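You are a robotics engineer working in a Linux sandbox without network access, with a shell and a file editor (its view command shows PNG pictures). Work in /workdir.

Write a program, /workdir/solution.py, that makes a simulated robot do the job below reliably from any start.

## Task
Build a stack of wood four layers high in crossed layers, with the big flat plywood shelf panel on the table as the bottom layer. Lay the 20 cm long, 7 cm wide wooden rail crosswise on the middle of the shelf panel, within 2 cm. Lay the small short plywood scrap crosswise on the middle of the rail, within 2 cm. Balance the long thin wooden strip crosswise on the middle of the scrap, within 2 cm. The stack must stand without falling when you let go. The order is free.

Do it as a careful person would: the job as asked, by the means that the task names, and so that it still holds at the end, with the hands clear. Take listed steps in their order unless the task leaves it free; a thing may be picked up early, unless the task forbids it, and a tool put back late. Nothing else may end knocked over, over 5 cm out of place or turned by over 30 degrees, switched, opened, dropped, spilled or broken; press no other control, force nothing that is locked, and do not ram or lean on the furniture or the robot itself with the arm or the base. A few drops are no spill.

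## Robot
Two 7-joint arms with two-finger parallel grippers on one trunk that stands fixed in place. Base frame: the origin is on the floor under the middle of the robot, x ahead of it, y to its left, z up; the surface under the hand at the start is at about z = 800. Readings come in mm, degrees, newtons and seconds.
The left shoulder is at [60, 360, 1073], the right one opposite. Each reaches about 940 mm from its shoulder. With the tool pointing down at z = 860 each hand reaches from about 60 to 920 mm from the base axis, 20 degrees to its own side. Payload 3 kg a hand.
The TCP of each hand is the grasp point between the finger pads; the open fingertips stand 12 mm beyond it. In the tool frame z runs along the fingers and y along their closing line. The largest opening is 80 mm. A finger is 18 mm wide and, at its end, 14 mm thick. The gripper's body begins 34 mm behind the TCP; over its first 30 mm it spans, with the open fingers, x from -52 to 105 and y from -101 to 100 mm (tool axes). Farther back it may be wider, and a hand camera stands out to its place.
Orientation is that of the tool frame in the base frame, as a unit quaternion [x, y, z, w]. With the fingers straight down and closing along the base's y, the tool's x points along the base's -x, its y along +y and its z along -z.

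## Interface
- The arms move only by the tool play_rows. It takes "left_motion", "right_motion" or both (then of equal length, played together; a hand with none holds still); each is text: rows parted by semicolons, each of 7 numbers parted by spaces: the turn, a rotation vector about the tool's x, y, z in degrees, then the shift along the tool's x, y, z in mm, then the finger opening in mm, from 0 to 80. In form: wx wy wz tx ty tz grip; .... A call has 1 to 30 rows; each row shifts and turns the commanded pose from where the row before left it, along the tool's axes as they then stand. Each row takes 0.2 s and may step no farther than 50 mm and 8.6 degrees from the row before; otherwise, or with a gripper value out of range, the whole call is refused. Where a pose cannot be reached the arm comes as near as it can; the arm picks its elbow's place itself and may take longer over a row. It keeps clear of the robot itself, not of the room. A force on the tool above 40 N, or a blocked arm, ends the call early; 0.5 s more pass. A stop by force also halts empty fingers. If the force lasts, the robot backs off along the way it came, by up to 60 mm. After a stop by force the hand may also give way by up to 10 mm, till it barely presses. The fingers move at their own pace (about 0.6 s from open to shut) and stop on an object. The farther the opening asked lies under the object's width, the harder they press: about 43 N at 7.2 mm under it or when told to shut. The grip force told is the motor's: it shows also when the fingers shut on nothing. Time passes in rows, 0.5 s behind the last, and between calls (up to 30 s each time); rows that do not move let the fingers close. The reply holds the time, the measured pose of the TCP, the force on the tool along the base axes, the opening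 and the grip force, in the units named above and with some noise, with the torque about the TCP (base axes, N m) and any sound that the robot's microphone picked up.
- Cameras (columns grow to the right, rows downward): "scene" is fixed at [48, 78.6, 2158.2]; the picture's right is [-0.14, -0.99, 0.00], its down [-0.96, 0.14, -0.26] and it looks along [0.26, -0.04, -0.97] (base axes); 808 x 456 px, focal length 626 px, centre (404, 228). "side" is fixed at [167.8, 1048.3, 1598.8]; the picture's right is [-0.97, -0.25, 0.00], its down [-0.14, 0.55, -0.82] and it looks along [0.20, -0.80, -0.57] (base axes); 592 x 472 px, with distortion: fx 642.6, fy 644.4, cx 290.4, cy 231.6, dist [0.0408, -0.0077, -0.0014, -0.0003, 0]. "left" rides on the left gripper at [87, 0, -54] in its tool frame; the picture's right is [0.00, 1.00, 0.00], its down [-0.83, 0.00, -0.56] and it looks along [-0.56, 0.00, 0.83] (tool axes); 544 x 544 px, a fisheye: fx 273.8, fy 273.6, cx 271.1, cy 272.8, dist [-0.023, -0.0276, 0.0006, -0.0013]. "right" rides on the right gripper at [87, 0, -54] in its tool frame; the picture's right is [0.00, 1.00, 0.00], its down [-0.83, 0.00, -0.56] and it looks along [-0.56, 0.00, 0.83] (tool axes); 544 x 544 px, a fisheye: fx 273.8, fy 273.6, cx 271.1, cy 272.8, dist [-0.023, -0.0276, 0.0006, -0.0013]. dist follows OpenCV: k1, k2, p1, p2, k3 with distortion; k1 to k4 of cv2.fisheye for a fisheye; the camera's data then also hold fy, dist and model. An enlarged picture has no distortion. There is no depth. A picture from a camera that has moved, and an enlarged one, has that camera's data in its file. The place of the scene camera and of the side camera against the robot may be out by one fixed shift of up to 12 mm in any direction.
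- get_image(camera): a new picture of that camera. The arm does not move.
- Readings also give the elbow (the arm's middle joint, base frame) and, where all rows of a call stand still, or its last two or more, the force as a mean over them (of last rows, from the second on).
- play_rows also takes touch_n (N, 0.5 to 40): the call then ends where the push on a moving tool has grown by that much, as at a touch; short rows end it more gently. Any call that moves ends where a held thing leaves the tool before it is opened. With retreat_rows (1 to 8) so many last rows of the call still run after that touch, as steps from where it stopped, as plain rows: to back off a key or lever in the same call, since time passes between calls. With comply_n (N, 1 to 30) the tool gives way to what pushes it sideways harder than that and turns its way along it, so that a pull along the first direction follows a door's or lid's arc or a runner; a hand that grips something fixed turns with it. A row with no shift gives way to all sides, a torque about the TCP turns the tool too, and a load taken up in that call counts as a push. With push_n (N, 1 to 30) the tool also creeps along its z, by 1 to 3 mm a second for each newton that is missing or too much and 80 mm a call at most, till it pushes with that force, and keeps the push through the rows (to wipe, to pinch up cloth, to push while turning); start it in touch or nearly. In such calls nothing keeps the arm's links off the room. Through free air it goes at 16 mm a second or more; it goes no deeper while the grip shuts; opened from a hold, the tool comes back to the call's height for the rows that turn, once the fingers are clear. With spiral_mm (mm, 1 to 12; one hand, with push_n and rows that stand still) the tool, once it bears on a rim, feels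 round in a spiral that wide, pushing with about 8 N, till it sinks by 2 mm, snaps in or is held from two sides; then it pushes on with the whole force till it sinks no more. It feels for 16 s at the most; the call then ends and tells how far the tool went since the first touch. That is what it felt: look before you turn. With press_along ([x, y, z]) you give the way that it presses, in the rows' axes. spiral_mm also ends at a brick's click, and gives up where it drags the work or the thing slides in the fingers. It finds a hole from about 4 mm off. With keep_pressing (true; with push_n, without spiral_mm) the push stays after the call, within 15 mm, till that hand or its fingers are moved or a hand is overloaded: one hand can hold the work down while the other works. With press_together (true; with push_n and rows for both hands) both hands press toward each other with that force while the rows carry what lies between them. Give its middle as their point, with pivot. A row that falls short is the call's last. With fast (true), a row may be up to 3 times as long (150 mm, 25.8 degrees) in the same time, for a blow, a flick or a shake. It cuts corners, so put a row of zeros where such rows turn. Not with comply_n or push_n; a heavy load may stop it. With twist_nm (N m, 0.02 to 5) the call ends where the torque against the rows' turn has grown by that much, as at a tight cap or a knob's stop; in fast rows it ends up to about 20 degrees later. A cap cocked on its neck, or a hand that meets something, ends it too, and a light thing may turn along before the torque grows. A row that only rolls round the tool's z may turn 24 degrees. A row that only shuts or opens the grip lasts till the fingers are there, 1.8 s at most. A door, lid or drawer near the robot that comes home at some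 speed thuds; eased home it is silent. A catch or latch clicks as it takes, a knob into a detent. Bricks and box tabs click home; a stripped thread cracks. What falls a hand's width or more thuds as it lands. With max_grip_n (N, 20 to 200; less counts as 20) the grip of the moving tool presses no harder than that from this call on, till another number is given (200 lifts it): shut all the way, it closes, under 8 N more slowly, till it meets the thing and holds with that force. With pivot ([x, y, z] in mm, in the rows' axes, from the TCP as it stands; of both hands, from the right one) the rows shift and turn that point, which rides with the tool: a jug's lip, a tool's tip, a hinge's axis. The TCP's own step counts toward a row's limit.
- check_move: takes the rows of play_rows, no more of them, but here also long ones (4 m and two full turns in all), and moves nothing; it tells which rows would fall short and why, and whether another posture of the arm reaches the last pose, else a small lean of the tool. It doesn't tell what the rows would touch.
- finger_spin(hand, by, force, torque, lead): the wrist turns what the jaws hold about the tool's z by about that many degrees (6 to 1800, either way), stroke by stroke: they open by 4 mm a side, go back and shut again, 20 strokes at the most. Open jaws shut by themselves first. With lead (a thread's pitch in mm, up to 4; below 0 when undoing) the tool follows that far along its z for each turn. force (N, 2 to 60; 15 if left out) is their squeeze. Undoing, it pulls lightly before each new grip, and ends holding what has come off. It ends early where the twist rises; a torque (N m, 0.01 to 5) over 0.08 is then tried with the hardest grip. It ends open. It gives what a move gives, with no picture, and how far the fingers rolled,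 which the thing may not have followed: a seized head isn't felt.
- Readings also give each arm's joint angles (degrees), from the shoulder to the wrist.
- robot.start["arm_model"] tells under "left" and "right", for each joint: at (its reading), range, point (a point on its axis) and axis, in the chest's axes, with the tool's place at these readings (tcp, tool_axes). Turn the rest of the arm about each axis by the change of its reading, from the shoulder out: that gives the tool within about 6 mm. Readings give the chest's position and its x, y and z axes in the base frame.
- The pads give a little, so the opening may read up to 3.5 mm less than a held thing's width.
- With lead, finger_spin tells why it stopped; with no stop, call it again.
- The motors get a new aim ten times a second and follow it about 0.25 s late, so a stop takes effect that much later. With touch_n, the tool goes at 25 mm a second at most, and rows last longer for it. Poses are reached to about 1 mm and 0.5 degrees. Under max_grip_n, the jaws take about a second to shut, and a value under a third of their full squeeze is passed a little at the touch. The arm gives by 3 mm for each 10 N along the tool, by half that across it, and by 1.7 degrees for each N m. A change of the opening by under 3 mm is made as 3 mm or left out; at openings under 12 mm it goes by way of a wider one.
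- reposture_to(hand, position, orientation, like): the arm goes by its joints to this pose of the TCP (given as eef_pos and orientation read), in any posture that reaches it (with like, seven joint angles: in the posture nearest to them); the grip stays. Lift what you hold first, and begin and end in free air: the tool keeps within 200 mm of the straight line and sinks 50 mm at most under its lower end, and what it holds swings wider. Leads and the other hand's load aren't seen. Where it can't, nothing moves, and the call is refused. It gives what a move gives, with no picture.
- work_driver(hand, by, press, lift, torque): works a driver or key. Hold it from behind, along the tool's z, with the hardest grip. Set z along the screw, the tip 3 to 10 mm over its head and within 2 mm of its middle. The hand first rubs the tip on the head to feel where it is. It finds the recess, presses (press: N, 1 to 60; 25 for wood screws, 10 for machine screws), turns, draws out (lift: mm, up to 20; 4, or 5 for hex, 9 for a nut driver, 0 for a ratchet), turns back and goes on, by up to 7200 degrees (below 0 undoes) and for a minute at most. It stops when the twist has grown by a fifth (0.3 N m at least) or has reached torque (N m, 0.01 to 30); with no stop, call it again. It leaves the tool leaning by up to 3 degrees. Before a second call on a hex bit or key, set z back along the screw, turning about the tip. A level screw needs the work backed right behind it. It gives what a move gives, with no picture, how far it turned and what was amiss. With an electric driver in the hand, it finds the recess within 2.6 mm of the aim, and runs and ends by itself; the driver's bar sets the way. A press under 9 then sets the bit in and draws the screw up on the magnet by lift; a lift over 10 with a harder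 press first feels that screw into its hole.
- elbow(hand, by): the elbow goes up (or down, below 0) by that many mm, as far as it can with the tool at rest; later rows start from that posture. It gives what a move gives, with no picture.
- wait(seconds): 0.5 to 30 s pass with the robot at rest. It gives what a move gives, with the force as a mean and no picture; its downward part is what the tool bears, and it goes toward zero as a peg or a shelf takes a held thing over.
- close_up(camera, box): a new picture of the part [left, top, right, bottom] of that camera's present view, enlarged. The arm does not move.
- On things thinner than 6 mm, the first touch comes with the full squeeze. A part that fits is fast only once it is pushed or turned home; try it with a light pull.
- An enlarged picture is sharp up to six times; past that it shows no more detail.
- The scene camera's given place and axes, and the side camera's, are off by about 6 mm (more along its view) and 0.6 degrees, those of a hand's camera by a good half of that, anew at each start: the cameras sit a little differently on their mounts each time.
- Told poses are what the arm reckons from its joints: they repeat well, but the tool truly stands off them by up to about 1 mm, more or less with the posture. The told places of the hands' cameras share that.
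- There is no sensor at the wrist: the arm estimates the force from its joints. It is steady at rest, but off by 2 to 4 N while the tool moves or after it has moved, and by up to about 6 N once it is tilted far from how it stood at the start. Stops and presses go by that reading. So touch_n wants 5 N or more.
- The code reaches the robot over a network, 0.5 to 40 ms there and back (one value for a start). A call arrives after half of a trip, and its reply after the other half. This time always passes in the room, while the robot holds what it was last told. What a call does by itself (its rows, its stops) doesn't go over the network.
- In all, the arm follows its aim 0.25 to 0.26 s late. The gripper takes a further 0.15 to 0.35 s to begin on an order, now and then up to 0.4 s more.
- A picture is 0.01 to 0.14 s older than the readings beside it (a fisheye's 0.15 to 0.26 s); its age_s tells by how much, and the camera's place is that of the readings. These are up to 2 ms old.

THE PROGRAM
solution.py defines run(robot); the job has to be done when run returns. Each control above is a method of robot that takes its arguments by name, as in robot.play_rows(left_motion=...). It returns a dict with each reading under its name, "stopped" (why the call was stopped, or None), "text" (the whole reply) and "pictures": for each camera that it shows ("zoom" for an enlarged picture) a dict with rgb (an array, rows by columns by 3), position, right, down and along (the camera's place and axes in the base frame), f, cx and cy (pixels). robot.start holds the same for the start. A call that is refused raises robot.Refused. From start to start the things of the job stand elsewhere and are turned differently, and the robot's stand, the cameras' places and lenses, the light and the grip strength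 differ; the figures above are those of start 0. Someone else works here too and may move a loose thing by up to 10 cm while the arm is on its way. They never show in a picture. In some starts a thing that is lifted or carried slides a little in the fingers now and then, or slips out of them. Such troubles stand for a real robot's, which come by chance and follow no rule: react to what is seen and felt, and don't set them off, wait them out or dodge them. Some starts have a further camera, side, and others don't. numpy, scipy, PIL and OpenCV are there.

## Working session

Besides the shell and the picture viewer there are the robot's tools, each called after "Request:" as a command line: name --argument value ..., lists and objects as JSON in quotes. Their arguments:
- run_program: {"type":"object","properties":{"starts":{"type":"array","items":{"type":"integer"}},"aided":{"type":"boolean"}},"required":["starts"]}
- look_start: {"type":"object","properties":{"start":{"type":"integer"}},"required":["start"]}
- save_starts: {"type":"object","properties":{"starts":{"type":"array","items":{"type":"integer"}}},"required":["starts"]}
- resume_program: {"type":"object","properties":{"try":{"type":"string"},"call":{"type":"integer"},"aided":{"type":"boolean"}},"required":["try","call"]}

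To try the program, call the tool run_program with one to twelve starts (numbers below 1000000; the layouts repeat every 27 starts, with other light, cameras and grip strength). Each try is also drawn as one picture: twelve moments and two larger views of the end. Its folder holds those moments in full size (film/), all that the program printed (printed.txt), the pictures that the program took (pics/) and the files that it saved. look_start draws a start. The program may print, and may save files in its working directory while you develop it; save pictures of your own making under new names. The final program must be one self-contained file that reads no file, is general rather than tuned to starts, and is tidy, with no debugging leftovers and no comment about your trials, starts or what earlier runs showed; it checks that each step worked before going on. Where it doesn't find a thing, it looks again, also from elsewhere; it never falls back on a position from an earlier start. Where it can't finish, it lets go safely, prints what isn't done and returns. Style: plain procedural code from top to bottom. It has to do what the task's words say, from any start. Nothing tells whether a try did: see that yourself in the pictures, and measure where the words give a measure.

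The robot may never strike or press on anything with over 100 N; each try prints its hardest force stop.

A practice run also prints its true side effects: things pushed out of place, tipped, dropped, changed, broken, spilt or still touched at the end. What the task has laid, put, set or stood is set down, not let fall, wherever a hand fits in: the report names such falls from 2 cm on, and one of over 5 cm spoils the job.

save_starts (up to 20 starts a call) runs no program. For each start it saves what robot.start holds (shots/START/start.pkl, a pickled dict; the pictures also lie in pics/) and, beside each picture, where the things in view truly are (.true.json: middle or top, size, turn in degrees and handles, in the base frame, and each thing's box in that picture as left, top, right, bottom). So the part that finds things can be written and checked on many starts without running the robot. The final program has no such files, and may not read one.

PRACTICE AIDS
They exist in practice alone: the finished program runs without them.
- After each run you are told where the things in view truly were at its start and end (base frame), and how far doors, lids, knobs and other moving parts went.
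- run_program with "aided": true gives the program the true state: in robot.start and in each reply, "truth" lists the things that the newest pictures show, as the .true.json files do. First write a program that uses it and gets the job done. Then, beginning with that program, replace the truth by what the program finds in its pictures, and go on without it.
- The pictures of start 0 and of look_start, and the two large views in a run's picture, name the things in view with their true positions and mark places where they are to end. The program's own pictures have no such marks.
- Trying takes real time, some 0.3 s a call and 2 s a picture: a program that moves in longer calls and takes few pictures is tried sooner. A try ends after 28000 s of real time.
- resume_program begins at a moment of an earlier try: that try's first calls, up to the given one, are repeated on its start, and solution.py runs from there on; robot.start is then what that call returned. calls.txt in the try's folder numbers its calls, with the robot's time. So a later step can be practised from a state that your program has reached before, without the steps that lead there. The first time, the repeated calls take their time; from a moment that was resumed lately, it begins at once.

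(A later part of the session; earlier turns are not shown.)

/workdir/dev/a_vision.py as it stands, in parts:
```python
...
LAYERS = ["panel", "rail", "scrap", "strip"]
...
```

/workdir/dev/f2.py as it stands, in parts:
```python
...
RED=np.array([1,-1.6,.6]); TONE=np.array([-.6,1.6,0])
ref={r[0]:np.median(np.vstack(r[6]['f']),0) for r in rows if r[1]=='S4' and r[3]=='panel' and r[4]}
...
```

```bash
cd /workdir/dev && cat b_plan.py
```

```text
# ---------------------------------------------------------------- room for the arm

# Balls (x, y, z, radius) that fill the gripper's body, its camera and the wrist, in the tool's axes.
PALM = np.vstack([lattice([-17, 17], np.linspace(-89, 89, 8), [-47], [13]),
                  lattice([0], np.linspace(-74, 74, 5), [-66, -85], [30]),
                  lattice([50, 71, 92], [-11, 11], [-48], [14]),
                  [[-38, 0, -52, 21], [-38, 0, -72, 21], [82, 0, -66, 26], [50, 0, -88, 24], [0, 70, -118, 32]],
                  lattice([0], [0], [-135, -172, -210, -248], [47])])
# Balls (back along the forearm, out to its bulging side, radius) from the wrist's middle.
FOREARM = np.array([[0, -10, 54], [0, 45, 52], [0, 82, 47], [60, 85, 45], [125, 80, 46], [190, 55, 52],
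                    [250, 15, 58], [320, 0, 60]], float)
LEANS = np.array([-15.0, -10, -5, 0, 8, 16, 24])
CARRY_HEIGHT = 36.0
HOVER = 45.0
LAST_STEP = 18.0
HIGH = TABLE + 430
CONVINCING = 0.55
SURE = 0.7
BEARABLE = 3.0  # the most strain that a pose may have


def hand_axes(hands):
    return Rotation.from_euler("ZYX", hands[..., 3:], degrees=True).as_matrix() @ FINGERS_DOWN


def bearing(places):
    return np.degrees(np.arctan2(places[..., 1] - SHOULDER[1], places[..., 0] - SHOULDER[0]))


def hand_pose(places, axes):
    """Hand poses for places and axes of the tool, with the yaw that the wrist can turn to."""
    angles = Rotation.from_matrix(axes @ FINGERS_DOWN).as_euler("ZYX", degrees=True)
    middle = bearing(places) - 45
    angles[..., 0] = (angles[..., 0] - middle + 180) % 360 - 180 + middle
    return np.concatenate([places, angles], -1)


def raised(hands, by):
    return hands + np.multiply.outer(by, [0, 0, 1, 0, 0, 0])


def arm_posture(hands):
    """The arm with its elbow up: wrist, elbow, forearm and the angles of the last two joints."""
    axes = hand_axes(hands)
    fingers = axes[..., 2]
    hub = hands[:, :3] - 207 * fingers
    inward = unit(np.cross(fingers, np.cross((SHOULDER - hub) * [1, 1, 0], fingers)))
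    offset = inward
    for _ in range(3):
        wrist = hub + 88 * offset
        reach = np.linalg.norm(wrist - SHOULDER, axis=1, keepdims=True)
        along = (wrist - SHOULDER) / reach
        above = unit(UP - along * along[:, 2:])
        angle = np.arccos(np.clip((393 ** 2 + reach ** 2 - 327 ** 2) / (2 * 393 * reach), -1, 1))
        back, to_elbow = (above * np.sin(a) - along * np.cos(a) for a in (angle + np.radians(12), angle))
        offset = unit(np.cross(fingers, np.cross(back, fingers)) + 0.1 * inward)
    twist = hands[:, 3] - bearing(hands)
    twist += (np.degrees(np.arctan2((offset * axes[..., 1]).sum(1), (offset * axes[..., 0]).sum(1))) - twist + 180) % 360 - 180
    return SimpleNamespace(axes=axes, wrist=wrist, reach=reach[:, 0], elbow=wrist + 393 * to_elbow, back=back,
                           side=np.cross(offset, fingers), twist=twist,
                           bend=np.degrees(np.arctan2((back * inward).sum(1), -(back * fingers).sum(1))))


def finger_balls(gap):
    """Balls that fill the fingers, short of their very ends, which may come close to what lies under them."""
    return np.array([[x, side * (gap / 2 + radius), z, radius] for side in (-1, 1)
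                     for x, z, radius in ((-3, 1.5, 7.5), (3, 1.5, 7.5), (0, -4, 8.5), (0, -14, 11), (0, -26, 13))])


def shortfall(room, need, want):
    """Zero where there is the room wanted, one where there is just the room needed, then rising steeply."""
    return np.maximum((want - room) / (want - need), 0) ** 3


def strain(scene, hands, gap, poses, load=np.empty((0, 3)), close=True):
    """How hard each hand pose is on the arm's reach and on the room round it.

    `load` holds points of a held piece in the tool's axes. With `close`, the fingers may come near the pieces.
    """
    shape, hands = hands.shape[:-1], hands.reshape(-1, 6)
    arm = arm_posture(hands)
    balls = np.vstack([PALM, finger_balls(gap), np.column_stack([load, np.zeros(len(load))])])
    points = hands[:, None, :3] + balls[:, :3] @ arm.axes.transpose(0, 2, 1)
    forearm = arm.wrist[:, None] + FOREARM[:, :1] * arm.back[:, None] + FOREARM[:, 1:2] * arm.side[:, None]
    to_clutter = look_up(scene.clutter, points) - balls[:, 3]
    to_forearm = look_up(scene.clutter, forearm) - FOREARM[:, 2]
    to_pieces = np.full(points.shape[:2], 99.0)
    low = points[..., 2] - balls[:, 3] < TABLE + 100
    for name, pose in poses.items():
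        to_pieces[low] = np.minimum(to_pieces[low], box_distance(points[low], name, pose))
    to_pieces -= balls[:, 3]
    to_table = points[..., 2] - balls[:, 3] - TABLE
    body, tips = slice(len(PALM)), slice(len(PALM), None)
    total = (shortfall(to_clutter[:, body].min(1), 7, 30) + shortfall(to_forearm.min(1), 12, 45)
             + shortfall(to_clutter[:, tips].min(1), 2, 18)
             + shortfall(np.minimum(to_pieces, to_table)[:, body].min(1), 4, 10)
             + (shortfall(to_pieces[:, tips].min(1), 1, 6) if close else
                shortfall(np.minimum(to_pieces, to_table)[:, tips].min(1), 7, 15))
             + shortfall(-arm.reach, -706, -680) + shortfall(arm.reach, 222, 255) + shortfall(arm.bend, 10, 22)
             + shortfall(-np.abs(arm.twist + 45), -152, -135))
    return total.reshape(shape)


def reach_strain(scene, hands, gap, poses):
    """The strain of coming down to hand poses from above."""
    return np.max([strain(scene, raised(hands, by), gap, poses) for by in (0, HOVER / 2, HOVER)], 0)


# ---------------------------------------------------------------- planning

def spread_out(waypoints, count):
    """Poses along paths of waypoints, `count` to each leg."""
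    legs = np.diff(waypoints, axis=-2)[..., None, :]
    poses = waypoints[..., :-1, None, :] + legs * (np.arange(1, count + 1) / count)[:, None]
    return poses.reshape(*waypoints.shape[:-2], -1, 6)


def plan_path(scene, start, goal, gap, poses, load=np.empty((0, 3))):
    """Waypoints from start to goal, found by random search, or None. A load is kept low over the bench."""
    def costs(paths, count):
        hands = spread_out(paths, count)
        hard = np.minimum(strain(scene, hands, gap, poses, load, close=False), 60)
        steps = np.repeat(np.linalg.norm(np.diff(paths, axis=1) * [1, 1, 1, 2, 4, 4], axis=-1), count, 1) / count
        risk = 0
        if len(load):
            risk = (np.maximum(hands[..., 2] - min(start[2], goal[2]), 0) / 100
                    + shortfall(look_up(scene.bench, hands[..., :3]), 30, 80))
        return ((0.15 + hard + risk) * steps).sum(1) + 20 * hard.max(1), hard.max(1)

    best = np.linspace(start, goal, 5)
    allowed = strain(scene, best[[0, -1]], gap, poses, load, close=False).max()
    if costs(best[None], 20)[1][0] <= min(allowed, 1) + 0.02:
        return best[-1:]
    spread = np.array([60, 60, 8, 25, 0, 0] if len(load) else [70, 70, 80, 25, 7, 4])
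    for scale in np.concatenate([np.geomspace(1.5, 0.15, 9)] * 3).reshape(3, -1):
        for factor in scale:
            paths = np.tile(best, (70, 1, 1))
            noise = scene.random.normal(size=(69, 1, 6)) + scene.random.normal(size=(69, 3, 6))
            paths[1:, 1:4] += 0.7 * factor * spread * noise * (scene.random.random((69, 3, 1)) < 0.8)
            best = paths[costs(paths, 9)[0].argmin()]
        if costs(best[None], 30)[1][0] <= allowed + 1:
            return best[1:]
    return None


def opening(name):
    return min(SIZE[name][1] + 12, 80)


def holds_of(name):
    """The ways (lean, shift along its length) to hold a piece across its width."""
    return lattice(LEANS, np.linspace(-1, 1, 5) * {"rail": 36, "scrap": 24, "strip": 12}[name])


def grips(name, pose, holds):
    """The hand poses for holds on a piece, either way round, with the fingertips just above its foot."""
    lean = np.radians(holds[:, 0])
    height = 3 + 12 * np.cos(lean) + 9 * np.abs(np.sin(lean)) - SIZE[name][2] / 2
    places = np.column_stack([holds[:, 1], 0 * height, height])
    leaning = turn(np.outer(holds[:, 0], [0, 1, 0]), 1) @ FINGERS_DOWN
    return np.array([hand_pose(pose[0] + places @ axes.T, axes @ leaning) for axes in (pose[1], pose[1] @ turn(UP, 180))])


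def plan_grip(scene, poses, name, goal, hand):
    """The hold that suits both taking a piece and laying it at the goal."""
    holds, others = holds_of(name), without(poses, name)
    take, lay = grips(name, poses[name], holds), grips(name, goal, holds)
    hard = (reach_strain(scene, take, opening(name), others)[:, None]
            + reach_strain(scene, lay, opening(name), others)[None])
    effort = (np.abs(take[:, None, :, 3] - lay[None, :, :, 3]) + np.abs(take[:, None, :, 3] - hand[3])) / 2000
    cost = hard + effort + 0.08 * (holds[:, 0] / 15) ** 2 + 0.1 * (holds[:, 1] / holds[:, 1].max()) ** 2
    i, j, k = np.unravel_index(cost.argmin(), cost.shape)
    return SimpleNamespace(name=name, cost=cost[i, j, k], strain=hard[i, j, k], hand=take[i, k], gap=opening(name),
                           hold=holds[k], lay=lay[j, k], shift=None)


def free_runs(scene, poses, name):
    """The shifts along which a piece can slide without meeting anything or leaving the bench."""
    pose, runs = poses[name], []
    points = underside(name, pose) + 10 * UP
    level = {other: p for other, p in without(poses, name).items() if top_of(other, p) > pose[0][2] - SIZE[name][2]}
    for angle in np.arange(0, 360, 22.5):
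        for length in (8, 16, 28, 42, 60, 80, 105, 130):
            shift = turn(UP, angle)[:, 0] * length
            moved = (pose[0] + shift, pose[1])
            if (look_up(scene.clutter, points + shift).min() < min(look_up(scene.clutter, points).min() - 1, 10)
                    or look_up(scene.bench, moved[0]) < min(look_up(scene.bench, pose[0]) - 1, 55)
                    or any(overlap(name, moved, *o) > max(overlap(name, pose, *o) + 0.5, -8) for o in level.items())):
                break
            runs.append(shift)
    return runs


def presses(name, pose):
    """Hand poses with the shut fingertips on a piece's top, and what their lean and offset cost."""
    spots = lattice(np.array([-1, 0, 1]) * SIZE[name][0] / 5, np.arange(-180, 180, 15.0), [-20, -10, 0, 12, 24], [-12, 0, 12])
    hands = np.zeros((len(spots), 6))
    hands[:, 3:] = spots[:, 1:] + [heading(pose), 0, 0]
    axes = hand_axes(hands)
    tips = lattice([-9, 9], [-14, 14], [12]) @ axes.transpose(0, 2, 1)
    places = pose[0] + np.outer(spots[:, 0], pose[1][:, 0]) + SIZE[name][2] / 2 * pose[1][:, 2]
    places -= 12 * axes[..., 2] * [1, 1, 0] + np.outer(tips[..., 2].min(1), UP)
    return hand_pose(places, axes), 0.1 * (spots[:, 2] / 20) ** 2 + 0.15 * (spots[:, 3] != 0) + 0.25 * (spots[:, 0] != 0)


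def plan_slide(scene, poses, slid, name, goal, hand):
    """The slide of one piece after which the piece `name` is easiest to take, or None."""
    pose, others = poses[slid], without(poses, slid)
    hands, effort = presses(slid, pose)
    effort += np.abs(hands[:, 3] - hand[3]) / 2000
    first = np.argsort(strain(scene, hands, 0, others) + effort)[:40]
    hands, effort = hands[first], effort[first]
    hard = reach_strain(scene, hands, 0, others)
    options = [(plan_grip(scene, {**poses, slid: (pose[0] + shift, pose[1])}, name, goal, hand).cost
                + np.linalg.norm(shift) / 400, shift) for shift in free_runs(scene, poses, slid)]
    plans = []
    for cost, shift in sorted(options, key=lambda option: option[0])[:15]:
        way = np.append(shift, [0, 0, 0])
        worst = np.max([hard, strain(scene, hands + way / 2, 0, others), reach_strain(scene, hands + way, 0, others)], 0)
        k = (worst + effort).argmin()
        plans.append(SimpleNamespace(name=slid, cost=cost + 0.5 * (worst[k] + effort[k]) + 0.3, strain=worst[k],
                                     hand=hands[k], gap=0, shift=shift))
    return min(plans, key=lambda plan: plan.cost, default=None)


def plan_step(scene, name, goal, hand, loose):
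    """The next thing to do to bring a piece to its goal: take it, or first slide it or a loose neighbour."""
    poses = scene.poses
    plans = [plan_grip(scene, poses, name, goal, hand)]
    if plans[0].cost > 0.6:
        plans += [plan_slide(scene, poses, slid, name, goal, hand) for slid in loose
                  if overlap(slid, poses[slid], name, poses[name]) > -35]
    return min((plan for plan in plans if plan and plan.strain < BEARABLE), key=lambda plan: plan.cost, default=None)


def goal_of(name, poses):
    """Where a piece belongs: crosswise on the middle of the layer below."""
    below = LAYERS[LAYERS.index(name) - 1]
    return flat_pose(name, poses[below][0], top_of(below, poses[below]), heading(poses[below]) + 90)


def in_place(name, poses):
    pose, goal = poses[name], goal_of(name, poses)
    askew = (heading(pose) - heading(goal) + 90) % 180 - 90
    return (is_flat(pose) and abs(pose[0][2] - goal[0][2]) < 4
            and np.linalg.norm(pose[0] - goal[0]) < 10 and abs(askew) < 6)


def in_the_way(name, poses):
    """The piece that has to be put aside before `name` can go to its goal, or None."""
    goal, loose = goal_of(name, poses), LAYERS[LAYERS.index(name):]
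    found = [other for other in loose[1:]
             if overlap(other, poses[other], name, poses[name]) > 3 and poses[other][0][2] > poses[name][0][2] + 3
             or overlap(other, poses[other], name, goal) > -10 and poses[other][0][2] > goal[0][2] - SIZE[name][2] / 2]
    if not found:
        return None
    found += [other for other in loose if any(overlap(other, poses[other], f, poses[f]) > 3 for f in found)]
    highest = max(found, key=lambda other: poses[other][0][2])
    return None if highest == name else highest


def parking(scene, name, holds):
    """A free place on the bench for a piece, and the hand pose that lays it there with one of the holds."""
    others, options = without(scene.poses, name), []
    for x, y, yaw in lattice(np.arange(250, 900, 30), np.arange(-200, 500, 30), [0, 90]):
        pose = flat_pose(name, (x, y), TABLE, yaw)
        points = underside(name, pose) + 10 * UP
        apart = -max(overlap(name, pose, *other) for other in others.items())
        if apart > 8 and look_up(scene.bench, pose[0]) > 55 and look_up(scene.clutter, points).min() > 25:
            hands = grips(name, pose, holds).reshape(-1, 6)
            hard = reach_strain(scene, hands, opening(name), others)
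            cost = (hard.min() + 0.5 * shortfall(apart, 20, 110) + 0.5 * shortfall(look_up(scene.bench, pose[0]), 55, 110)
                    + np.linalg.norm(pose[0] - scene.poses["panel"][0]) / 2000)
            options.append((cost, pose, hands[hard.argmin()]))
    return min(options, key=lambda option: option[0], default=(0, None, None))[1:]
```

```bash
cd /workdir/dev && cat c_act.py && cat z_dev.py
```

```text
# ---------------------------------------------------------------- moving

def read_hand(reply, side="left"):
    return hand_pose(np.array(reply[side + "_eef_pos"]), Rotation.from_quat(reply[side + "_orientation"]).as_matrix())


def move(bot, waypoints, gap, step=30, side="left", **options):
    """Takes a hand through the waypoints. False if it was stopped on the way."""
    hands = [read_hand(bot.reply, side)]
    for waypoint in waypoints:
        change = waypoint - hands[-1]
        count = int(max(np.linalg.norm(change[:3]) / step, np.linalg.norm(change[3:]) / 6.5)) + 1
        hands.extend(np.linspace(hands[-1], waypoint, count + 1)[1:])
    hands = np.array(hands + hands[-1:] * 2)
    axes = hand_axes(hands)
    turns = Rotation.from_matrix(axes[:-1].transpose(0, 2, 1) @ axes[1:]).as_rotvec(degrees=True)
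    shifts = np.einsum("ni,nij->nj", np.diff(hands[:, :3], axis=0), axes[:-1])
    rows = [" ".join(f"{value:.3f}" for value in (*w, *t, gap)) for w, t in zip(turns, shifts)]
    for first in range(0, len(rows), 30):
        bot.reply = bot.robot.play_rows(**{side + "_motion": ";".join(rows[first:first + 30])}, **options)
        bot.hand = read_hand(bot.reply)
        if bot.reply["stopped"]:
            return False
    return True


def grip(bot, gap):
    """Sets the fingers and gives the opening that they came to."""
    move(bot, [bot.hand] * 3, gap)
    return bot.reply["left_finger_gap"]


def travel(bot, goal, gap, name=None, held=None):
    """Goes round the clutter to a hand pose, with the piece `name` at the pose `held` in the tool's axes."""
    load, width = (underside(name, held), SIZE[name][1]) if name else (np.empty((0, 3)), gap)
    path = plan_path(bot, bot.hand, goal, width, without(bot.poses, name), load)
    if path is None:
        return False
    for leg in ([path] if name else path[:, None]):
        if not move(bot, leg, gap, 20 if name else 35):
            return False
        swing = np.linalg.norm(arm_posture(bot.hand[None]).elbow[0] - bot.reply["left_elbow"])
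        if not name and swing > (30 if bot.hand[2] < TABLE + 350 else 70):
            bot.reply = bot.robot.elbow(hand="left", by=100)
            bot.hand = read_hand(bot.reply)
    return np.linalg.norm(bot.hand[:3] - goal[:3]) < 10


def feel_down(bot, depth, gap):
    """Lowers the hand slowly. True if it met something within the depth."""
    return not move(bot, [raised(bot.hand, -depth)], gap, 1.5, touch_n=6)


def rise(bot, by, gap):
    return move(bot, [raised(bot.hand, by)], gap, 12)


# ---------------------------------------------------------------- looking

def snap(bot):
    picture = bot.robot.get_image(camera="left")["pictures"]["left"]
    return make_view(picture, bot.hand[:3], hand_axes(bot.hand), bot.reply["left_finger_gap"])


def eye_poses(eyes, yaws, pitches):
    """Hand poses that put the camera at the eyes."""
    hands = np.column_stack([eyes, yaws, pitches, np.zeros(len(eyes))])
    hands[:, :3] -= hand_axes(hands) @ CAMERA_ON_TOOL
    return hands


def station(bot, x, y, yaw):
    """Three views from high over a place, or from as near to it as the arm reaches."""
    ways = lattice(np.arange(0, 0.8, 0.02), [0, -15])
    eyes = np.array([x, y, TABLE + 470]) + ways[:, :1] * (SHOULDER - [x, y, SHOULDER[2]])
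    hands = eye_poses(eyes, np.full(len(ways), yaw), ways[:, 1])
    middle = hands[np.argmax(arm_posture(hands).reach < 670)]
    corners = [middle + np.append(29 * turn(UP, angle)[:, 0], [0, 0, 0]) for angle in (45, 165, 285)]
    return [snap(bot) for corner in corners if travel(bot, corner, 0)]


def confirm(bot, views, names):
    """Refits the named pieces to the views. Gives each one's likeness, and keeps the poses borne out."""
    marks = {}
    for name in names:
        others, (centre, axes) = without(bot.poses, name), bot.poses[name]
        slack = FLAT if is_flat(bot.poses[name]) else ANY_WAY
        for shift in (np.zeros(3), *(10 * SIDES)):
            pose = fit(views, bot.mount, {name: (centre + axes @ shift, axes)}, others, slack)[0][name]
            mark = likeness(views, bot.mount, name, pose, others) - 0.1 * shift.any()
            if name not in marks or mark > marks[name]:
                marks[name] = mark
                if mark > CONVINCING:
                    bot.poses[name] = pose
            if not marks[name] < 0.85:
                break
    return marks


def candidates(bot, views, name, proposals, leaning):
    """(likeness, pose) for each proposal that does not run into a known piece."""
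    found = []
    for proposal in proposals:
        for slack in (FLAT, ANY_WAY)[:1 + leaning]:
            fitted, mount = fit(views, bot.mount, {name: proposal}, bot.poses, slack, (10, 6, 4, 3), not bot.poses)
            pose = fitted[name]
            points = underside(name, pose) + SIZE[name][2] / 2 * pose[1][:, 2]
            if all(box_distance(points, *other).min() > -3 for other in bot.poses.items()):
                mark = np.nan_to_num(likeness(views, mount, name, pose, bot.poses))
                found.append((mark - 0.1 * (slack is ANY_WAY), pose))
    return found


def find_pieces(bot, views):
    """Keeps the poses that the views bear out, and searches the views for the other pieces."""
    marks = confirm(bot, views, list(bot.poses))
    bot.poses = {name: pose for name, pose in bot.poses.items() if marks[name] > SURE}
    bases = TABLE + np.cumsum([0] + [SIZE[name][2] for name in LAYERS[:-1]])
    proposals = {}
    for name in LAYERS:
        if name in bot.poses:
            continue
        found = [(0, None)]
        for base in bases[:LAYERS.index(name) + 1]:
            if base not in proposals:
                proposals[base] = propose(views, bot.mount, base)
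            found += candidates(bot, views, name, proposals[base][name], bot.begun and name != "panel")
            if max(mark for mark, _ in found) > SURE and not bot.begun:
                break
        mark, pose = max(found, key=lambda entry: entry[0])
        if mark > CONVINCING:
            bot.poses[name] = pose
            calibrate(bot, views)


def calibrate(bot, views):
    """Refines the camera's mount together with the pieces that lie flat."""
    flat = {name: pose for name, pose in bot.poses.items() if is_flat(pose)}
    flat, bot.mount = fit(views, bot.mount, flat, bot.poses, FLAT, (6, 4, 3), calibrate=True)
    bot.poses.update(flat)


def survey(bot):
    """Finds all the pieces and maps the clutter. False if a piece is nowhere to be seen."""
    stations = [station(bot, 330, 280, 0), station(bot, 330, -60, 20)]
    find_pieces(bot, first_views(stations))
    x, y = max((pose[0][:2] for pose in bot.poses.values()), key=lambda xy: xy[0], default=(600, 250))
    x, y = (x, y) if len(bot.poses) == len(LAYERS) else (x + 150, max(y, 250))
    stations += [station(bot, x - 110, y - 50, 10), station(bot, x, y + 120, -90)]
    find_pieces(bot, first_views(stations))
    for place in ((250, 100, 0), (500, -100, 0), (500, 450, -45), (750, 200, -90)):
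        if len(bot.poses) < len(LAYERS):
            stations.append(station(bot, *place))
            find_pieces(bot, first_views(stations[-3:]))
    if len(bot.poses) < len(LAYERS):
        return False
    calibrate(bot, sum(stations, []))
    bot.clutter, bot.bench = map_room([views for views in stations if len(views) == 3], bot.mount, bot.poses)
    return True


def first_views(stations):
    return [views[0] for views in stations if views]


def inspect(bot, point, names):
    """Looks at a place from its two sides. True if the named pieces lie about where they were thought to."""
    views = []
    for side in (-1, 1):
        ways = lattice(np.arange(-120, 61, 30), np.arange(-60, 121, 30), [0, 60, 130, 210], [0, -15])
        hands = eye_poses(point + [-100, 65 * side, 230] + ways[:, :3], np.zeros(len(ways)), ways[:, 3])
        cost = strain(bot, hands, 0, bot.poses, close=False) + np.linalg.norm(ways * [1, 1, 1, 2], axis=1) / 300
        if travel(bot, hands[cost.argmin()], 0):
            views.append(snap(bot))
    return bool(views) and all(mark > CONVINCING for mark in confirm(bot, views, names).values())


# ---------------------------------------------------------------- handling the pieces

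def approach(bot, name, goal, loose):
    """Hovers over the piece to be handled next and looks at it. Gives the plan, or None if things have changed."""
    looked_at = None
    for _ in range(5):
        plan = plan_step(bot, name, goal, bot.hand, loose)
        if plan is None:
            return None
        hover = raised(plan.hand, HOVER)
        near = np.linalg.norm((hover - bot.hand) * [1, 1, 1, 3, 3, 3]) < 60
        if not travel(bot, hover, plan.gap):
            return None
        if near and looked_at == plan.name:
            return plan
        pose = bot.poses[plan.name]
        beside = [other for other in loose if overlap(other, bot.poses[other], plan.name, pose) > -60]
        if not confirm(bot, [snap(bot)], beside)[plan.name] > CONVINCING:
            return None
        looked_at = plan.name
    return None


def slide(bot, plan):
    """Presses lightly on a piece's top and drags it along."""
    pose = bot.poses[plan.name]
    touched = move(bot, [raised(plan.hand, 8)], 0, 5, touch_n=7) and feel_down(bot, 14, 0)
    slid = touched and abs(bot.hand[2] - plan.hand[2]) < 6
    if slid:
        pressed = raised(bot.hand, -2)
        slid = move(bot, [pressed, pressed + np.append(plan.shift, [0, 0, 0])], 0, 5)
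        bot.poses[plan.name] = (pose[0] + plan.shift, pose[1])
    rise(bot, plan.hand[2] + HOVER - bot.hand[2], 0)
    return slid and (confirm(bot, [snap(bot)], [plan.name])[plan.name] > CONVINCING
                     or inspect(bot, bot.poses[plan.name][0], [plan.name]))


def holding(bot, name):
    return abs(bot.reply["left_finger_gap"] - SIZE[name][1]) < 5


def in_room(held, hand):
    return hand[:3] + hand_axes(hand) @ held[0], hand_axes(hand) @ held[1]


def in_hand(pose, hand):
    return (pose[0] - hand[:3]) @ hand_axes(hand), hand_axes(hand).T @ pose[1]


def take(bot, plan):
    """Grips a piece and lifts it. Gives its pose in the tool's axes, or None if the hand is empty."""
    name, pose = plan.name, bot.poses[plan.name]
    move(bot, [plan.hand + np.append(25 * pose[1][:, 2], [0, 0, 0]), plan.hand], plan.gap, 3, touch_n=7)
    if bot.hand[2] < plan.hand[2] + 4:
        grip(bot, 0)
    if not holding(bot, name) or bot.hand[2] > plan.hand[2] + 4:
        grip(bot, plan.gap)
        rise(bot, HOVER, plan.gap)
        return None
    held = in_hand(pose, bot.hand)
    rise(bot, max(TABLE + CARRY_HEIGHT - underside(name, pose)[:, 2].min(), LAST_STEP), 0)
    return held


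def laying_pose(hand, held, goal):
    """The hand pose, near the given one, that brings the held piece to the goal."""
    axes = [goal[1] @ turn(UP, flip) @ held[1].T for flip in (0, 180)]
    axes = max(axes, key=lambda a: np.trace(a.T @ hand_axes(hand)))
    return hand_pose(goal[0] - axes @ held[0], axes)


def let_go(bot, name):
    """Lowers a held piece till it rests on something, opens the fingers and lifts the hand off."""
    if holding(bot, name):
        feel_down(bot, bot.hand[2] - TABLE, 0)
    grip(bot, opening(name))
    rise(bot, HOVER + 10, opening(name))


def carry(bot, plan, goal, support):
    """Takes a piece to its goal, on the support if it has one, and lays it there. False if that went amiss."""
    name, lay = plan.name, plan.lay
    held = take(bot, plan)
    if held is None:
        return False
    sound = holding(bot, name) and travel(bot, raised(lay, LAST_STEP if support else CARRY_HEIGHT), 0, name, held)
    if sound and holding(bot, name) and support:
        views, others = [snap(bot)], without(bot.poses, name)
        pose = fit(views, bot.mount, {name: in_room(held, bot.hand)}, {}, HELD, (12, 6, 3))[0][name]
        if likeness(views, bot.mount, name, pose, {}) > CONVINCING:
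            held = in_hand(pose, bot.hand)
        bot.poses[name] = in_room(held, bot.hand)
        confirm(bot, views, [support])
        shares = edge_support(views, bot.mount, support, bot.poses[support], without(bot.poses, support))
        goal = goal_of(name, bot.poses)
        lay = laying_pose(lay, held, goal)
        sound = (not np.nanmean(shares) < 0.4 and strain(bot, lay[None], opening(name), others)[0] < BEARABLE
                 and move(bot, [raised(lay, LAST_STEP)], 0, 5))
    if holding(bot, name) and not sound:
        goal, lay = parking(bot, name, plan.hold[None])
        if goal is not None:
            travel(bot, raised(lay, CARRY_HEIGHT), 0, name, held)
    sound = sound and holding(bot, name)
    let_go(bot, name)
    if goal is not None:
        bot.poses[name] = goal
    return sound and inspect(bot, goal[0], LAYERS[:LAYERS.index(name) + 1] if support else [name])


# ---------------------------------------------------------------- the job

def build(bot):
    """Works until the stack is seen to stand. Gives what is not done, or None."""
    known, setbacks = False, 0
    for _ in range(40):
        if not known and not survey(bot):
            return "could not find the " + " and the ".join(name for name in LAYERS if name not in bot.poses)
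        name = next((name for name in LAYERS[1:] if not in_place(name, bot.poses)), None)
        if name is None:
            return None
        if setbacks > 10:
            break
        loose, support = LAYERS[LAYERS.index(name):], LAYERS[LAYERS.index(name) - 1]
        goal, obstacle = goal_of(name, bot.poses), in_the_way(name, bot.poses)
        if obstacle:
            name, support, goal = obstacle, None, parking(bot, obstacle, holds_of(obstacle))[0]
        plan = approach(bot, name, goal, loose) if goal else None
        bot.begun = True
        if plan is None:
            known = False
        elif plan.shift is not None:
            known = slide(bot, plan)
        else:
            known = carry(bot, plan, goal, support)
        setbacks += not known
    return "could not lay the " + name


def run(robot):
    bot = SimpleNamespace(robot=robot, reply=robot.start, hand=read_hand(robot.start), mount=np.zeros(6), poses={},
                          clutter=np.full((2, 2, 2), 999.0), bench=None, begun=False, random=np.random.default_rng(0))
    right = read_hand(bot.reply, "right")
    right[2] = bot.hand[2] = HIGH
    move(bot, [bot.hand], 0)
    move(bot, [right, np.array([330, -620, HIGH, 0, 0, 0])], 0, side="right")
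    missing = build(bot)
    print("Not done: " + missing if missing else "The stack stands.")


# ================================================================ dev logging
import pickle as _pk, time as _time, warnings as _w
np.set_printoptions(precision=1, suppress=True, linewidth=200)
_TN = {'plywood shelf panel': 'panel', 'fir rail': 'rail', 'plywood scrap': 'scrap', 'fir trim strip': 'strip'}
_D = SimpleNamespace(truth={}, pics=[], n=0, lines=[], bot=None, maps=[], t0=0)
def _log(*a):
    _D.lines.append('[%d] ' % _D.n + ' '.join(str(x) for x in a))
def _err(name, pose):
    t = _D.truth.get(name)
    if not t: return ''
    d = pose[0] - t['centre']
    return 'err(%.1f %.1f %.1f %.1f)' % (*d, (heading(pose) - t['yaw'] + 90) % 180 - 90)
class _Proxy:
    def __init__(s, r): s._r = r; s.start = r.start; s.Refused = r.Refused; s.note(r.start)
    def note(s, r):
        T = r.get('truth')
        if T:
            T = T['things'] if isinstance(T, dict) else T
            for t in T:
                if t['name'] in _TN:
                    n = _TN[t['name']]; _D.truth[n] = t
    def __getattr__(s, k):
        f = getattr(s._r, k)
        def g(**kw):
            r = f(**kw); _D.n += 1; s.note(r)
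            if k == 'get_image':
                b = _D.bot
                _D.pics.append(dict(n=_D.n, pic=r['pictures']['left'], hand=b.hand.copy(), gap=b.reply['left_finger_gap'], truth=dict(_D.truth), poses=dict(b.poses), mount=b.mount.copy()))
            else:
                h = read_hand(r); dev = np.linalg.norm(arm_posture(h[None]).elbow[0] - r['left_elbow'])
                _log('   .', k, 'rows', kw.get('left_motion', '').count(';') + 1, 'touch' if 'touch_n' in kw else '', h, 'F', np.array(r['left_wrist_force']), 'gap', r['left_finger_gap'], 'elb %.0f' % dev, 'q', np.array(r['left_joint angles']).round().astype(int), ('STOP ' + str(r['stopped'])) if r['stopped'] else '', r.get('sound') or '')
                if 'sound' in r['text'] or 'heard' in r['text']: _log('   SOUND', [l for l in r['text'].split('\n') if 'sound' in l or 'heard' in l])
            return r
        return g
def _wrap(name, show):
    f = globals()[name]
    def g(*a, **k):
        if name == 'move': _D.bot = a[0]; return f(*a, **k)
        r = f(*a, **k); _log(name, show(r, *a, **k)); return r
    globals()[name] = g
_wrap('move', None)
_wrap('confirm', lambda r, b, v, n, *a: ' | '.join('%s %.2f %s %s' % (k, m, b.poses[k][0], _err(k, b.poses[k])) for k, m in r.items()))
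_wrap('candidates', lambda r, b, v, n, p, l: n + ' base %.0f ' % (p[0][0][2] - SIZE[n][2] / 2) + ' '.join('%.2f%s' % (m, q[0].round().astype(int) if m > 0.5 else '') for m, q in r))
def _sv(r, b):
    _D.maps.append((b.clutter[::1].astype('f2'), b.bench))
    return '%s mount %s ' % (r, b.mount.round(2).tolist()) + ' | '.join('%s %s %.0f %s%s' % (k, p[0], heading(p), _err(k, p), '' if is_flat(p) else ' TILT %.1f' % np.degrees(np.arccos(p[1][2, 2]))) for k, p in b.poses.items())
_wrap('survey', _sv)
_wrap('plan_step', lambda p, *a: 'NONE' if p is None else '%s cost %.2f strain %.2f %s shift %s' % (p.name, p.cost, p.strain, p.hand, p.shift))
_wrap('take', lambda r, b, p: 'FAILED' if r is None else 'held %s' % r[0])
_wrap('laying_pose', lambda r, h, held, g: 'held %s pitch %.1f; change %s' % (held[0], np.degrees(np.arcsin(held[1][2, 0])), r - h))
_wrap('slide', lambda r, *a: r)
_wrap('carry', lambda r, *a: r)
_wrap('inspect', lambda r, *a: r)
_wrap('parking', lambda r, *a: r[1])
_pp = plan_path
def plan_path(*a):
    r = _pp(*a)
    if r is None: _log('NO PATH', a[1], a[2])
    return r
_run = run
def run(robot):
    t0 = _time.time()
    try:
        _run(_Proxy(robot))
    finally:
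        open('log.txt', 'w').write('\n'.join(_D.lines) + '\n')
        _pk.dump(dict(pics=_D.pics, maps=_D.maps[:1]), open('dev.pkl', 'wb'))
        print('calls', _D.n, 'surveys', len(_D.maps), 'real %.0f' % (_time.time() - t0))
```

```bash
cd /workdir/dev && cat ds.py mkset.py ev.py feat.py f2.py lg.sh show.py; ls ../runs; nproc; free -g
```

```text
from show import *
import glob,os,re
np.set_printoptions(precision=2,suppress=True,linewidth=190)
import warnings; warnings.simplefilter('ignore')
def groups(run):
    """picture groups with kind: S survey, H hover, L lay hover, I inspect"""
    d=load(run); out=[]; P=d['pics']; i=0
    final=P[-1]['mount']
    while i<len(P):
        e=P[i]; z=e['hand'][2]
        if z>1190:
            j=i
            while j<len(P) and P[j]['hand'][2]>1190: j+=1
            out.append(('S',P[i:j])); i=j
        elif z>960 and i+1<len(P) and 960<P[i+1]['hand'][2]: out.append(('I',P[i:i+2])); i+=2
        else:
            held=[n for n,t in e['truth'].items() if np.linalg.norm(np.array(t['centre'])-e['hand'][:3])<42 and abs(e['gap']-SIZE[n][1])<4]
            e['held']=held[0] if held else None
            out.append(('L' if held else 'H',[e])); i+=1
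    return out,final
RUNS=sorted(os.path.basename(os.path.dirname(f)) for f in glob.glob('/workdir/runs/*/dev.pkl'))
from ds import *
import sys,time
rng=np.random.default_rng(1)
def refit(V,m,n,p,oth,w=(8,5,3)): return fit(V,m,{n:p},oth,FLAT,w)[0][n]
for run in sys.argv[1:]:
    G,m=groups(run); items=[]; t0=time.time()
    for gi,(k,es) in enumerate(G):
        if k=='S':
            if gi: continue
            subsets=[('S2',es[:6:3]),('S4',es[:12:3])]
        else: subsets=[(k,es)]
        for kk,ee in subsets:
            V=[view_of(e) for e in ee]; T=tposes(es[-1]); h=ee[0].get('held')
            for n in T:
                if n!=h:
                    lv=TABLE+np.cumsum([0]+[SIZE[x][2] for x in LAYERS[:-1]]); b=lv[np.abs(lv-(T[n][0][2]-SIZE[n][2]/2)).argmin()]
                    T[n]=flat_pose(n,T[n][0],b,heading(T[n]))
            if k=='S': names=list(T)
            elif k=='H': names=[min(LAYERS[1:],key=lambda n:box_distance(ee[0]['hand'][:3],n,T[n]))]
            elif k=='L': names=[LAYERS[LAYERS.index(h)-1]]
            else: names=[n for n in T if np.hypot(*(T[n][0]-T['panel'][0])[:2])<60]
            props={b:propose(V,m,b) for b in (800,837)} if k=='S' else {}
            for n in names:
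                oth=without(T,n); p=refit(V,m,n,T[n],oth)
                items.append((run,kk,[e['n'] for e in ee],n,p,oth,True,float(np.linalg.norm(p[0]-T[n][0]))))
                starts=[c for b in props for c in props[b][n] if b==800 or n in('scrap','strip')]
                if k!='S':
                    starts=[(T[n][0]+turn(UP,rng.uniform(0,360))[:,0]*rng.uniform(25,100),turn(UP,rng.uniform(-8,8))@T[n][1]) for _ in range(8)]
                    starts+=[(T[n][0]+T[n][1][:,a]*rng.choice([-1,1])*rng.uniform(20,70),T[n][1]) for a in (0,0,1,1)]
                for c in starts:
                    p=refit(V,m,n,c,oth,(10,6,4,3)); err=np.linalg.norm(p[0]-T[n][0])
                    pts=underside(n,p)+SIZE[n][2]/2*UP
                    if err>14 and np.linalg.norm((p[0]-T[n][0])[:2])>14 and all(box_distance(pts,*o).min()>-3 for o in oth.items()):
                        items.append((run,kk,[e['n'] for e in ee],n,p,oth,False,float(err)))
    pickle.dump((items,m),open(f'set_{run}.pkl','wb')); print(run,len(items),round(time.time()-t0))
from ds import *
def evaluate(score,thr=None,verbose=0):
    rows=[]
    for f in sorted(glob.glob('set_*.pkl')):
        items,m=pickle.load(open(f,'rb')); d=load(items[0][0]); E={e['n']:e for e in d['pics']}; cache={}
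        for run,k,ns,n,p,oth,ok,err in items:
            for i in ns:
                if i not in cache: cache[i]=view_of(E[i])
            if len(cache)>8: cache={i:cache[i] for i in ns}
            rows.append((run,k,ns,n,ok,err,score([cache[i] for i in ns],m,n,p,oth,run),p))
    return rows
def report(rows,f=lambda x:x):
    for k in ('S2','S4','H','L','I'):
        for n in LAYERS:
            pos=np.sort([f(r[6]) for r in rows if r[1]==k and r[3]==n and r[4]]); neg=np.array([f(r[6]) for r in rows if r[1]==k and r[3]==n and not r[4]])
            if len(pos): print('%-3s%-6s'%(k,n),'pos(%d)'%len(pos),pos[:5],'nan',np.isnan(pos).sum(),' neg(%d)'%len(neg),np.sort(np.nan_to_num(neg))[::-1][:5],'nan',np.isnan(neg).sum())
if __name__=='__main__':
    rows=evaluate(lambda V,m,n,p,o,run:likeness(V,m,n,p,o)); report(rows)
    print([(r[0][9:],r[1],r[3],round(r[5],1)) for r in rows if r[4] and r[5]>3.5])
from ev import *
REF={}
def raw(V,m,name,pose,others,run):
    half,(centre,axes)=SIZE[name]/2,pose; out=[]; faces=[]
    for vi,view in enumerate(V):
        place,va=camera(view,m); eye=(place-centre)@axes
        spots,sides,st=[],[],[]
        for side,normal in enumerate(SIDES):
            along=np.abs(np.cross(normal,UP)); length=along@half-3; fc=eye@normal>np.abs(normal)@half
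            for part in np.linspace(-length,length,max(2,round(length/9))*7).reshape(-1,7):
                k=len(spots)
                for h in (half[2],-half[2])[:1+fc]:
                    spots.append(normal*half+part[:,None]*along+h*UP); sides.append(side); st.append(k)
        spots,normals=np.array(spots),SIDES[sides]; off=np.arange(-14,14.1,.5)
        c=sample(view,m,(spots[:,:,None]+off[:,None]*normals[:,None,None])@axes.T+centre,'colour').mean(1)
        c[hidden(place,spots@axes.T+centre,others).any(1)]=np.nan
        dist=np.linalg.norm(spots[:,3]@axes.T+centre-place,axis=1)
        ok=np.isfinite(c[:,np.abs(off)<=4.5,0]).all(1)
        out.append(dict(c=c[ok],side=np.array(sides)[ok],st=np.array(st)[ok],dist=dist[ok]))
        sp=lattice(np.linspace(-1,1,15),np.linspace(-1,1,5),[1]); top=(sp*(half-[6,6,0]))@axes.T+centre
        f=sample(view,m,top[:,None]+lattice([-1.5,1.5],[-1.5,1.5],[0]),'colour').mean(1)[~hidden(place,top,others)]
        faces.append(f[np.isfinite(f[:,0])])
    return dict(e=out,f=faces,old=likeness(V,m,name,pose,others))
if __name__=='__main__':
    rows=evaluate(raw); pickle.dump(rows,open('raw.pkl','wb'))
from ev import *
rows=pickle.load(open('raw.pkl','rb')); off=np.arange(-14,14.1,.5)
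RED=np.array([1,-1.6,.6]); TONE=np.array([-.6,1.6,0])
ref={r[0]:np.median(np.vstack(r[6]['f']),0) for r in rows if r[1]=='S4' and r[3]=='panel' and r[4]}
def shares(x,c0=0.02,k=1.0,pol=0.5,tone=TONE,kr=0,mode='cfar',span=8):
    g=np.zeros(4); n=np.zeros(4)
    for e in x['e']:
        if not len(e['side']): continue
        fall=-2*ndimage.gaussian_filter1d(e['c']@tone,1.6,axis=1,order=1,radius=5)
        s=np.maximum(fall,-pol*fall)
        if kr: s=np.fmax(s,kr*2*ndimage.gaussian_filter1d(e['c']@RED,2.2,axis=1,order=1,radius=5))
        tol=(1.25+0.002*e['dist'])[:,None]
        pk=(s>=np.roll(s,1,1))&(s>=np.roll(s,-1,1))
        at=np.nanmax(np.where((np.abs(off)<=tol)&pk,s,0),1)
        typ=np.nanmedian(np.where((np.abs(off)<=span+3)&(np.abs(off)>tol+1),np.abs(fall),np.nan),1)
        mk=np.clip(np.nan_to_num((at-k*typ)/(c0*np.minimum(1,250/e['dist'])**.5+k*typ)),0,1)
        for st in set(e['st']):
            r=e['st']==st; g[e['side'][r][0]]+=mk[r].max(); n[e['side'][r][0]]+=1
    return g,n
def outline(g,n):
    if n[:2].sum()==0 or n[2:].sum()==0: return np.nan
    s=np.where(n>0,g/np.maximum(n,1),np.nan); w=n/(n+2)
    a,b=(np.nansum(s[i]*w[i])/w[i].sum() for i in (slice(0,2),slice(2,4)))
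    return 0.25*(a+b)+0.5*min(a,b)
def quality(sc):
    o=[]
    for k in ('S2','S4','H','L','I'):
        pos=np.array([s for s,r in zip(sc,rows) if r[1]==k and r[4] and s==s]); neg=np.array([s for s,r in zip(sc,rows) if r[1]==k and not r[4] and s==s])
        o.append('%s %.2f/%.2f|%.2f/%.2f'%(k,pos.min(),np.percentile(pos,10),np.percentile(neg,97),neg.max()))
    return '  '.join(o)
if __name__=='__main__':
    print('old',quality([r[6]['old'] for r in rows]))
    for kw in (dict(c0=.025,k=0),dict(c0=.05,k=0),dict(c0=.02,k=1),dict(c0=.04,k=1),dict(c0=.02,k=2),dict(c0=.02,k=1,pol=1),dict(c0=.02,k=1,pol=.7,kr=2),dict(c0=.03,k=1,pol=.7,kr=3)):
        print(kw); print('   ',quality([outline(*shares(r[6],**kw)) for r in rows]))
#!/bin/bash
# condensed log: run [from] [to]
awk -v a=${2:-0} -v b=${3:-9999} '{n=substr($1,2,length($1)-2)+0} n>=a && n<=b' /workdir/runs/$1/log.txt | grep -v -e '   \. [a-z_]* rows.*\]  *$' | sed -e 's/  */ /g' -e 's/\[ /[/g' -e 's/stopped in row \([0-9]*\) (left hand): the force on the tool changed.*/touch \1/' -e 's/ q \[[^]]*\]//' | cut -c1-${4:-260}
import sys,pickle
exec(open('/workdir/dev/a_vision.py').read()+open('/workdir/dev/b_plan.py').read()+open('/workdir/dev/c_act.py').read())
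from mont import mont
def load(run): return pickle.load(open(f'/workdir/runs/{run}/dev.pkl','rb'))
def view_of(e): return make_view(e['pic'],e['hand'][:3],hand_axes(e['hand']),e['gap'])
def proj(v,m,pts):
    place,axes=camera(v,m); r=(pts-place)@axes; a=np.hypot(r[:,0],r[:,1])+1e-9; an=np.arctan2(a,r[:,2])
    s=np.where(an<1.15,an*np.polyval([*v['dist'][::-1],1],an**2),np.nan)/a
    return np.stack([v['cx']+v['f']*s*r[:,0],v['cy']+v['fy']*s*r[:,1]],1)
def outline(im,v,m,n,p,col):
    c=np.array([[1,1,1],[1,-1,1],[-1,-1,1],[-1,1,1],[1,1,1]])*SIZE[n]/2@p[1].T+p[0]
    for a,b in zip(c,c[1:]):
        for u in proj(v,m,np.linspace(a,b,int(np.linalg.norm(a-b)/6)+2)):
            if np.isfinite(u).all(): cv2.circle(im,tuple(np.round(u).astype(int).tolist()),1,col,-1)
def tposes(e): return {n:(np.array(t['centre'],float),turn(UP,t['yaw'])) for n,t in e['truth'].items()}
if __name__=='__main__':
    d=load(sys.argv[1]); ims=[]; L=[]
    for e in d['pics']:
        if str(e['n']) in sys.argv[2:]:
            v=view_of(e); im=e['pic']['rgb'][...,::-1].copy()
            im[np.isnan(v['tone'])]//=2
            for n,p in e['poses'].items(): outline(im,v,e['mount'],n,p,(0,0,255))
            ims.append(im); L.append(e['n'])
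    mont(ims,3,1 if len(ims)<7 else 0.85,'/workdir/dev/m1.png',L)
003_start0
004_start18
005_start26
006_start2
006_start21
006_start6
007_start1
007_start13
007_start21
007_start6
008_start0
009_start13
009_start2
009_start21
009_start25
009_start26
009_start3
009_start5
009_start6
2
               total        used        free      shared  buff/cache   available
Mem:               3           0           3           0           0           3
Swap:              0           0           0
```

```bash
cd /workdir/dev && cat > f3.py <<'EOF'
from f2 import *
def red(x,run):
    f=[a for a in x['f'] if len(a)>5]
    if not f: return None
    return np.concatenate([a@RED for a in f])-ref[run]@RED
for k in ('S2','S4','H','L','I'):
    for n in LAYERS:
        P=[(red(r[6],r[0]),r) for r in rows if r[1]==k and r[3]==n and r[4]]
        N=[(red(r[6],r[0]),r) for r in rows if r[1]==k and r[3]==n and not r[4] and r[6]['old']>0.4]
        P=[p for p in P if p[0] is not None]; N=[p for p in N if p[0] is not None]
        if not P: continue
        print(k,n,'pos med',np.sort([np.median(p[0]) for p in P])[[0,len(P)//2,-1]].round(3).tolist(),'p85',np.max([np.percentile(p[0],85) for p in P]).round(3))
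        print('      neg', [(round(float(p[1][6]['old']),2),round(float(np.median(p[0])),3),round(float(np.percentile(p[0],85)),3)) for p in sorted(N,key=lambda p:-p[1][6]['old'])[:7]])
EOF
python f3.py
```

```text
S2 panel pos med [-0.006, -0.0, 0.003] p85 0.015
      neg [(0.63, -0.005, 0.06), (0.57, -0.012, -0.004), (0.46, 0.007, 0.062), (0.45, 0.004, 0.018), (0.45, 0.004, 0.061), (0.43, -0.001, 0.012), (0.42, -0.006, 0.003)]
S2 rail pos med [-0.02, -0.011, -0.01] p85 0.009
      neg [(0.73, 0.098, 0.118), (0.73, 0.086, 0.101), (0.64, -0.009, 0.124), (0.62, 0.063, 0.088), (0.59, -0.006, 0.111), (0.59, 0.012, 0.09), (0.58, 0.005, 0.079)]
S2 scrap pos med [-0.035, -0.028, -0.022] p85 -0.015
      neg [(0.77, 0.013, 0.021), (0.75, 0.023, 0.032), (0.75, 0.011, 0.021), (0.73, -0.044, -0.031), (0.7, 0.068, 0.095), (0.61, -0.015, 0.065), (0.6, 0.025, 0.057)]
S2 strip pos med [-0.022, -0.013, -0.011] p85 -0.004
      neg [(0.81, -0.005, 0.002), (0.75, -0.009, -0.0), (0.63, -0.011, -0.008), (0.6, -0.01, -0.003), (0.59, 0.038, 0.112), (0.58, 0.015, 0.075), (0.57, 0.1, 0.117)]
S4 panel pos med [-0.005, 0.002, 0.007] p85 0.025
      neg [(0.62, 0.012, 0.05), (0.59, -0.005, 0.015), (0.5, 0.003, 0.021), (0.48, 0.006, 0.073), (0.45, 0.0, 0.018), (0.41, 0.005, 0.084), (0.4, -0.012, -0.003)]
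S4 rail pos med [-0.019, -0.007, -0.004] p85 0.023
      neg [(0.67, 0.005, 0.067), (0.66, -0.008, 0.116), (0.56, -0.003, 0.053), (0.55, 0.066, 0.089), (0.54, -0.015, 0.075), (0.54, 0.097, 0.115), (0.54, 0.101, 0.121)]
S4 scrap pos med [-0.035, -0.029, -0.02] p85 0.009
      neg [(0.64, 0.004, 0.221), (0.61, 0.025, 0.038), (0.61, 0.106, 0.118), (0.61, 0.016, 0.323), (0.61, 0.075, 0.089), (0.61, 0.044, 0.081), (0.58, 0.019, 0.033)]
S4 strip pos med [-0.022, -0.014, -0.009] p85 0.005
      neg [(0.7, -0.04, 0.007), (0.59, 0.008, 0.076), (0.58, -0.0, 0.026), (0.55, 0.012, 0.089), (0.54, 0.014, 0.121), (0.53, 0.015, 0.079), (0.52, 0.007, 0.108)]
H rail pos med [-0.021, -0.011, 0.012] p85 0.04
      neg [(0.66, -0.01, 0.099), (0.65, 0.087, 0.097), (0.64, 0.009, 0.039), (0.62, -0.012, 0.01), (0.61, 0.016, 0.058), (0.58, 0.01, 0.062), (0.58, 0.011, 0.063)]
H scrap pos med [-0.038, -0.027, -0.017] p85 -0.012
      neg [(0.8, 0.048, 0.061), (0.79, 0.062, 0.084), (0.71, 0.118, 0.129), (0.67, -0.041, -0.036), (0.63, 0.066, 0.085), (0.61, -0.027, 0.037), (0.61, -0.048, -0.04)]
H strip pos med [-0.024, -0.012, 0.009] p85 0.015
      neg [(1.0, -0.012, -0.007), (0.71, -0.01, 0.004), (0.56, -0.013, -0.006), (0.55, -0.012, -0.005), (0.51, 0.01, 0.111), (0.51, -0.01, 0.01), (0.49, 0.017, 0.026)]
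L panel pos med [-0.008, 0.004, 0.009] p85 0.022
      neg [(0.79, 0.005, 0.019), (0.76, 0.003, 0.015), (0.64, 0.002, 0.017), (0.63, 0.006, 0.017), (0.62, 0.002, 0.016), (0.61, -0.006, 0.011), (0.61, 0.001, 0.016)]
L rail pos med [-0.005, 0.01, 0.032] p85 0.052
      neg [(1.0, 0.006, 0.032), (0.9, 0.018, 0.083), (0.82, 0.014, 0.04), (0.77, 0.014, 0.039), (0.73, 0.045, 0.102), (0.61, 0.012, 0.041), (0.6, 0.007, 0.037)]
L scrap pos med [-0.034, -0.014, -0.007] p85 0.002
      neg [(0.8, 0.045, 0.098), (0.62, 0.011, 0.04), (0.59, 0.014, 0.05), (0.56, -0.0, 0.004), (0.55, 0.017, 0.03), (0.52, -0.01, -0.007), (0.5, 0.021, 0.036)]
I panel pos med [-0.011, 0.002, 0.009] p85 0.024
      neg [(0.68, 0.005, 0.076), (0.66, 0.003, 0.019), (0.66, 0.003, 0.019), (0.66, -0.009, 0.053), (0.66, -0.006, -0.002), (0.66, -0.003, 0.063), (0.65, 0.007, 0.079)]
I rail pos med [-0.022, 0.001, 0.039] p85 0.067
      neg [(0.68, 0.056, 0.084), (0.63, 0.021, 0.093), (0.62, -0.02, 0.02), (0.62, 0.003, 0.028), (0.62, 0.009, 0.028), (0.62, 0.009, 0.028), (0.62, 0.009, 0.028)]
I scrap pos med [-0.04, -0.026, -0.008] p85 0.005
      neg [(0.65, 0.074, 0.092), (0.6, 0.081, 0.099), (0.58, 0.007, 0.024), (0.58, -0.007, 0.006), (0.57, -0.01, 0.005), (0.57, 0.022, 0.03), (0.52, 0.015, 0.029)]
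I strip pos med [-0.023, -0.013, -0.001] p85 0.004
      neg [(0.66, 0.034, 0.087), (0.65, -0.014, -0.004), (0.64, -0.01, 0.005), (0.64, -0.022, -0.02), (0.64, 0.054, 0.099), (0.62, 0.061, 0.087), (0.6, -0.008, 0.051)]
```

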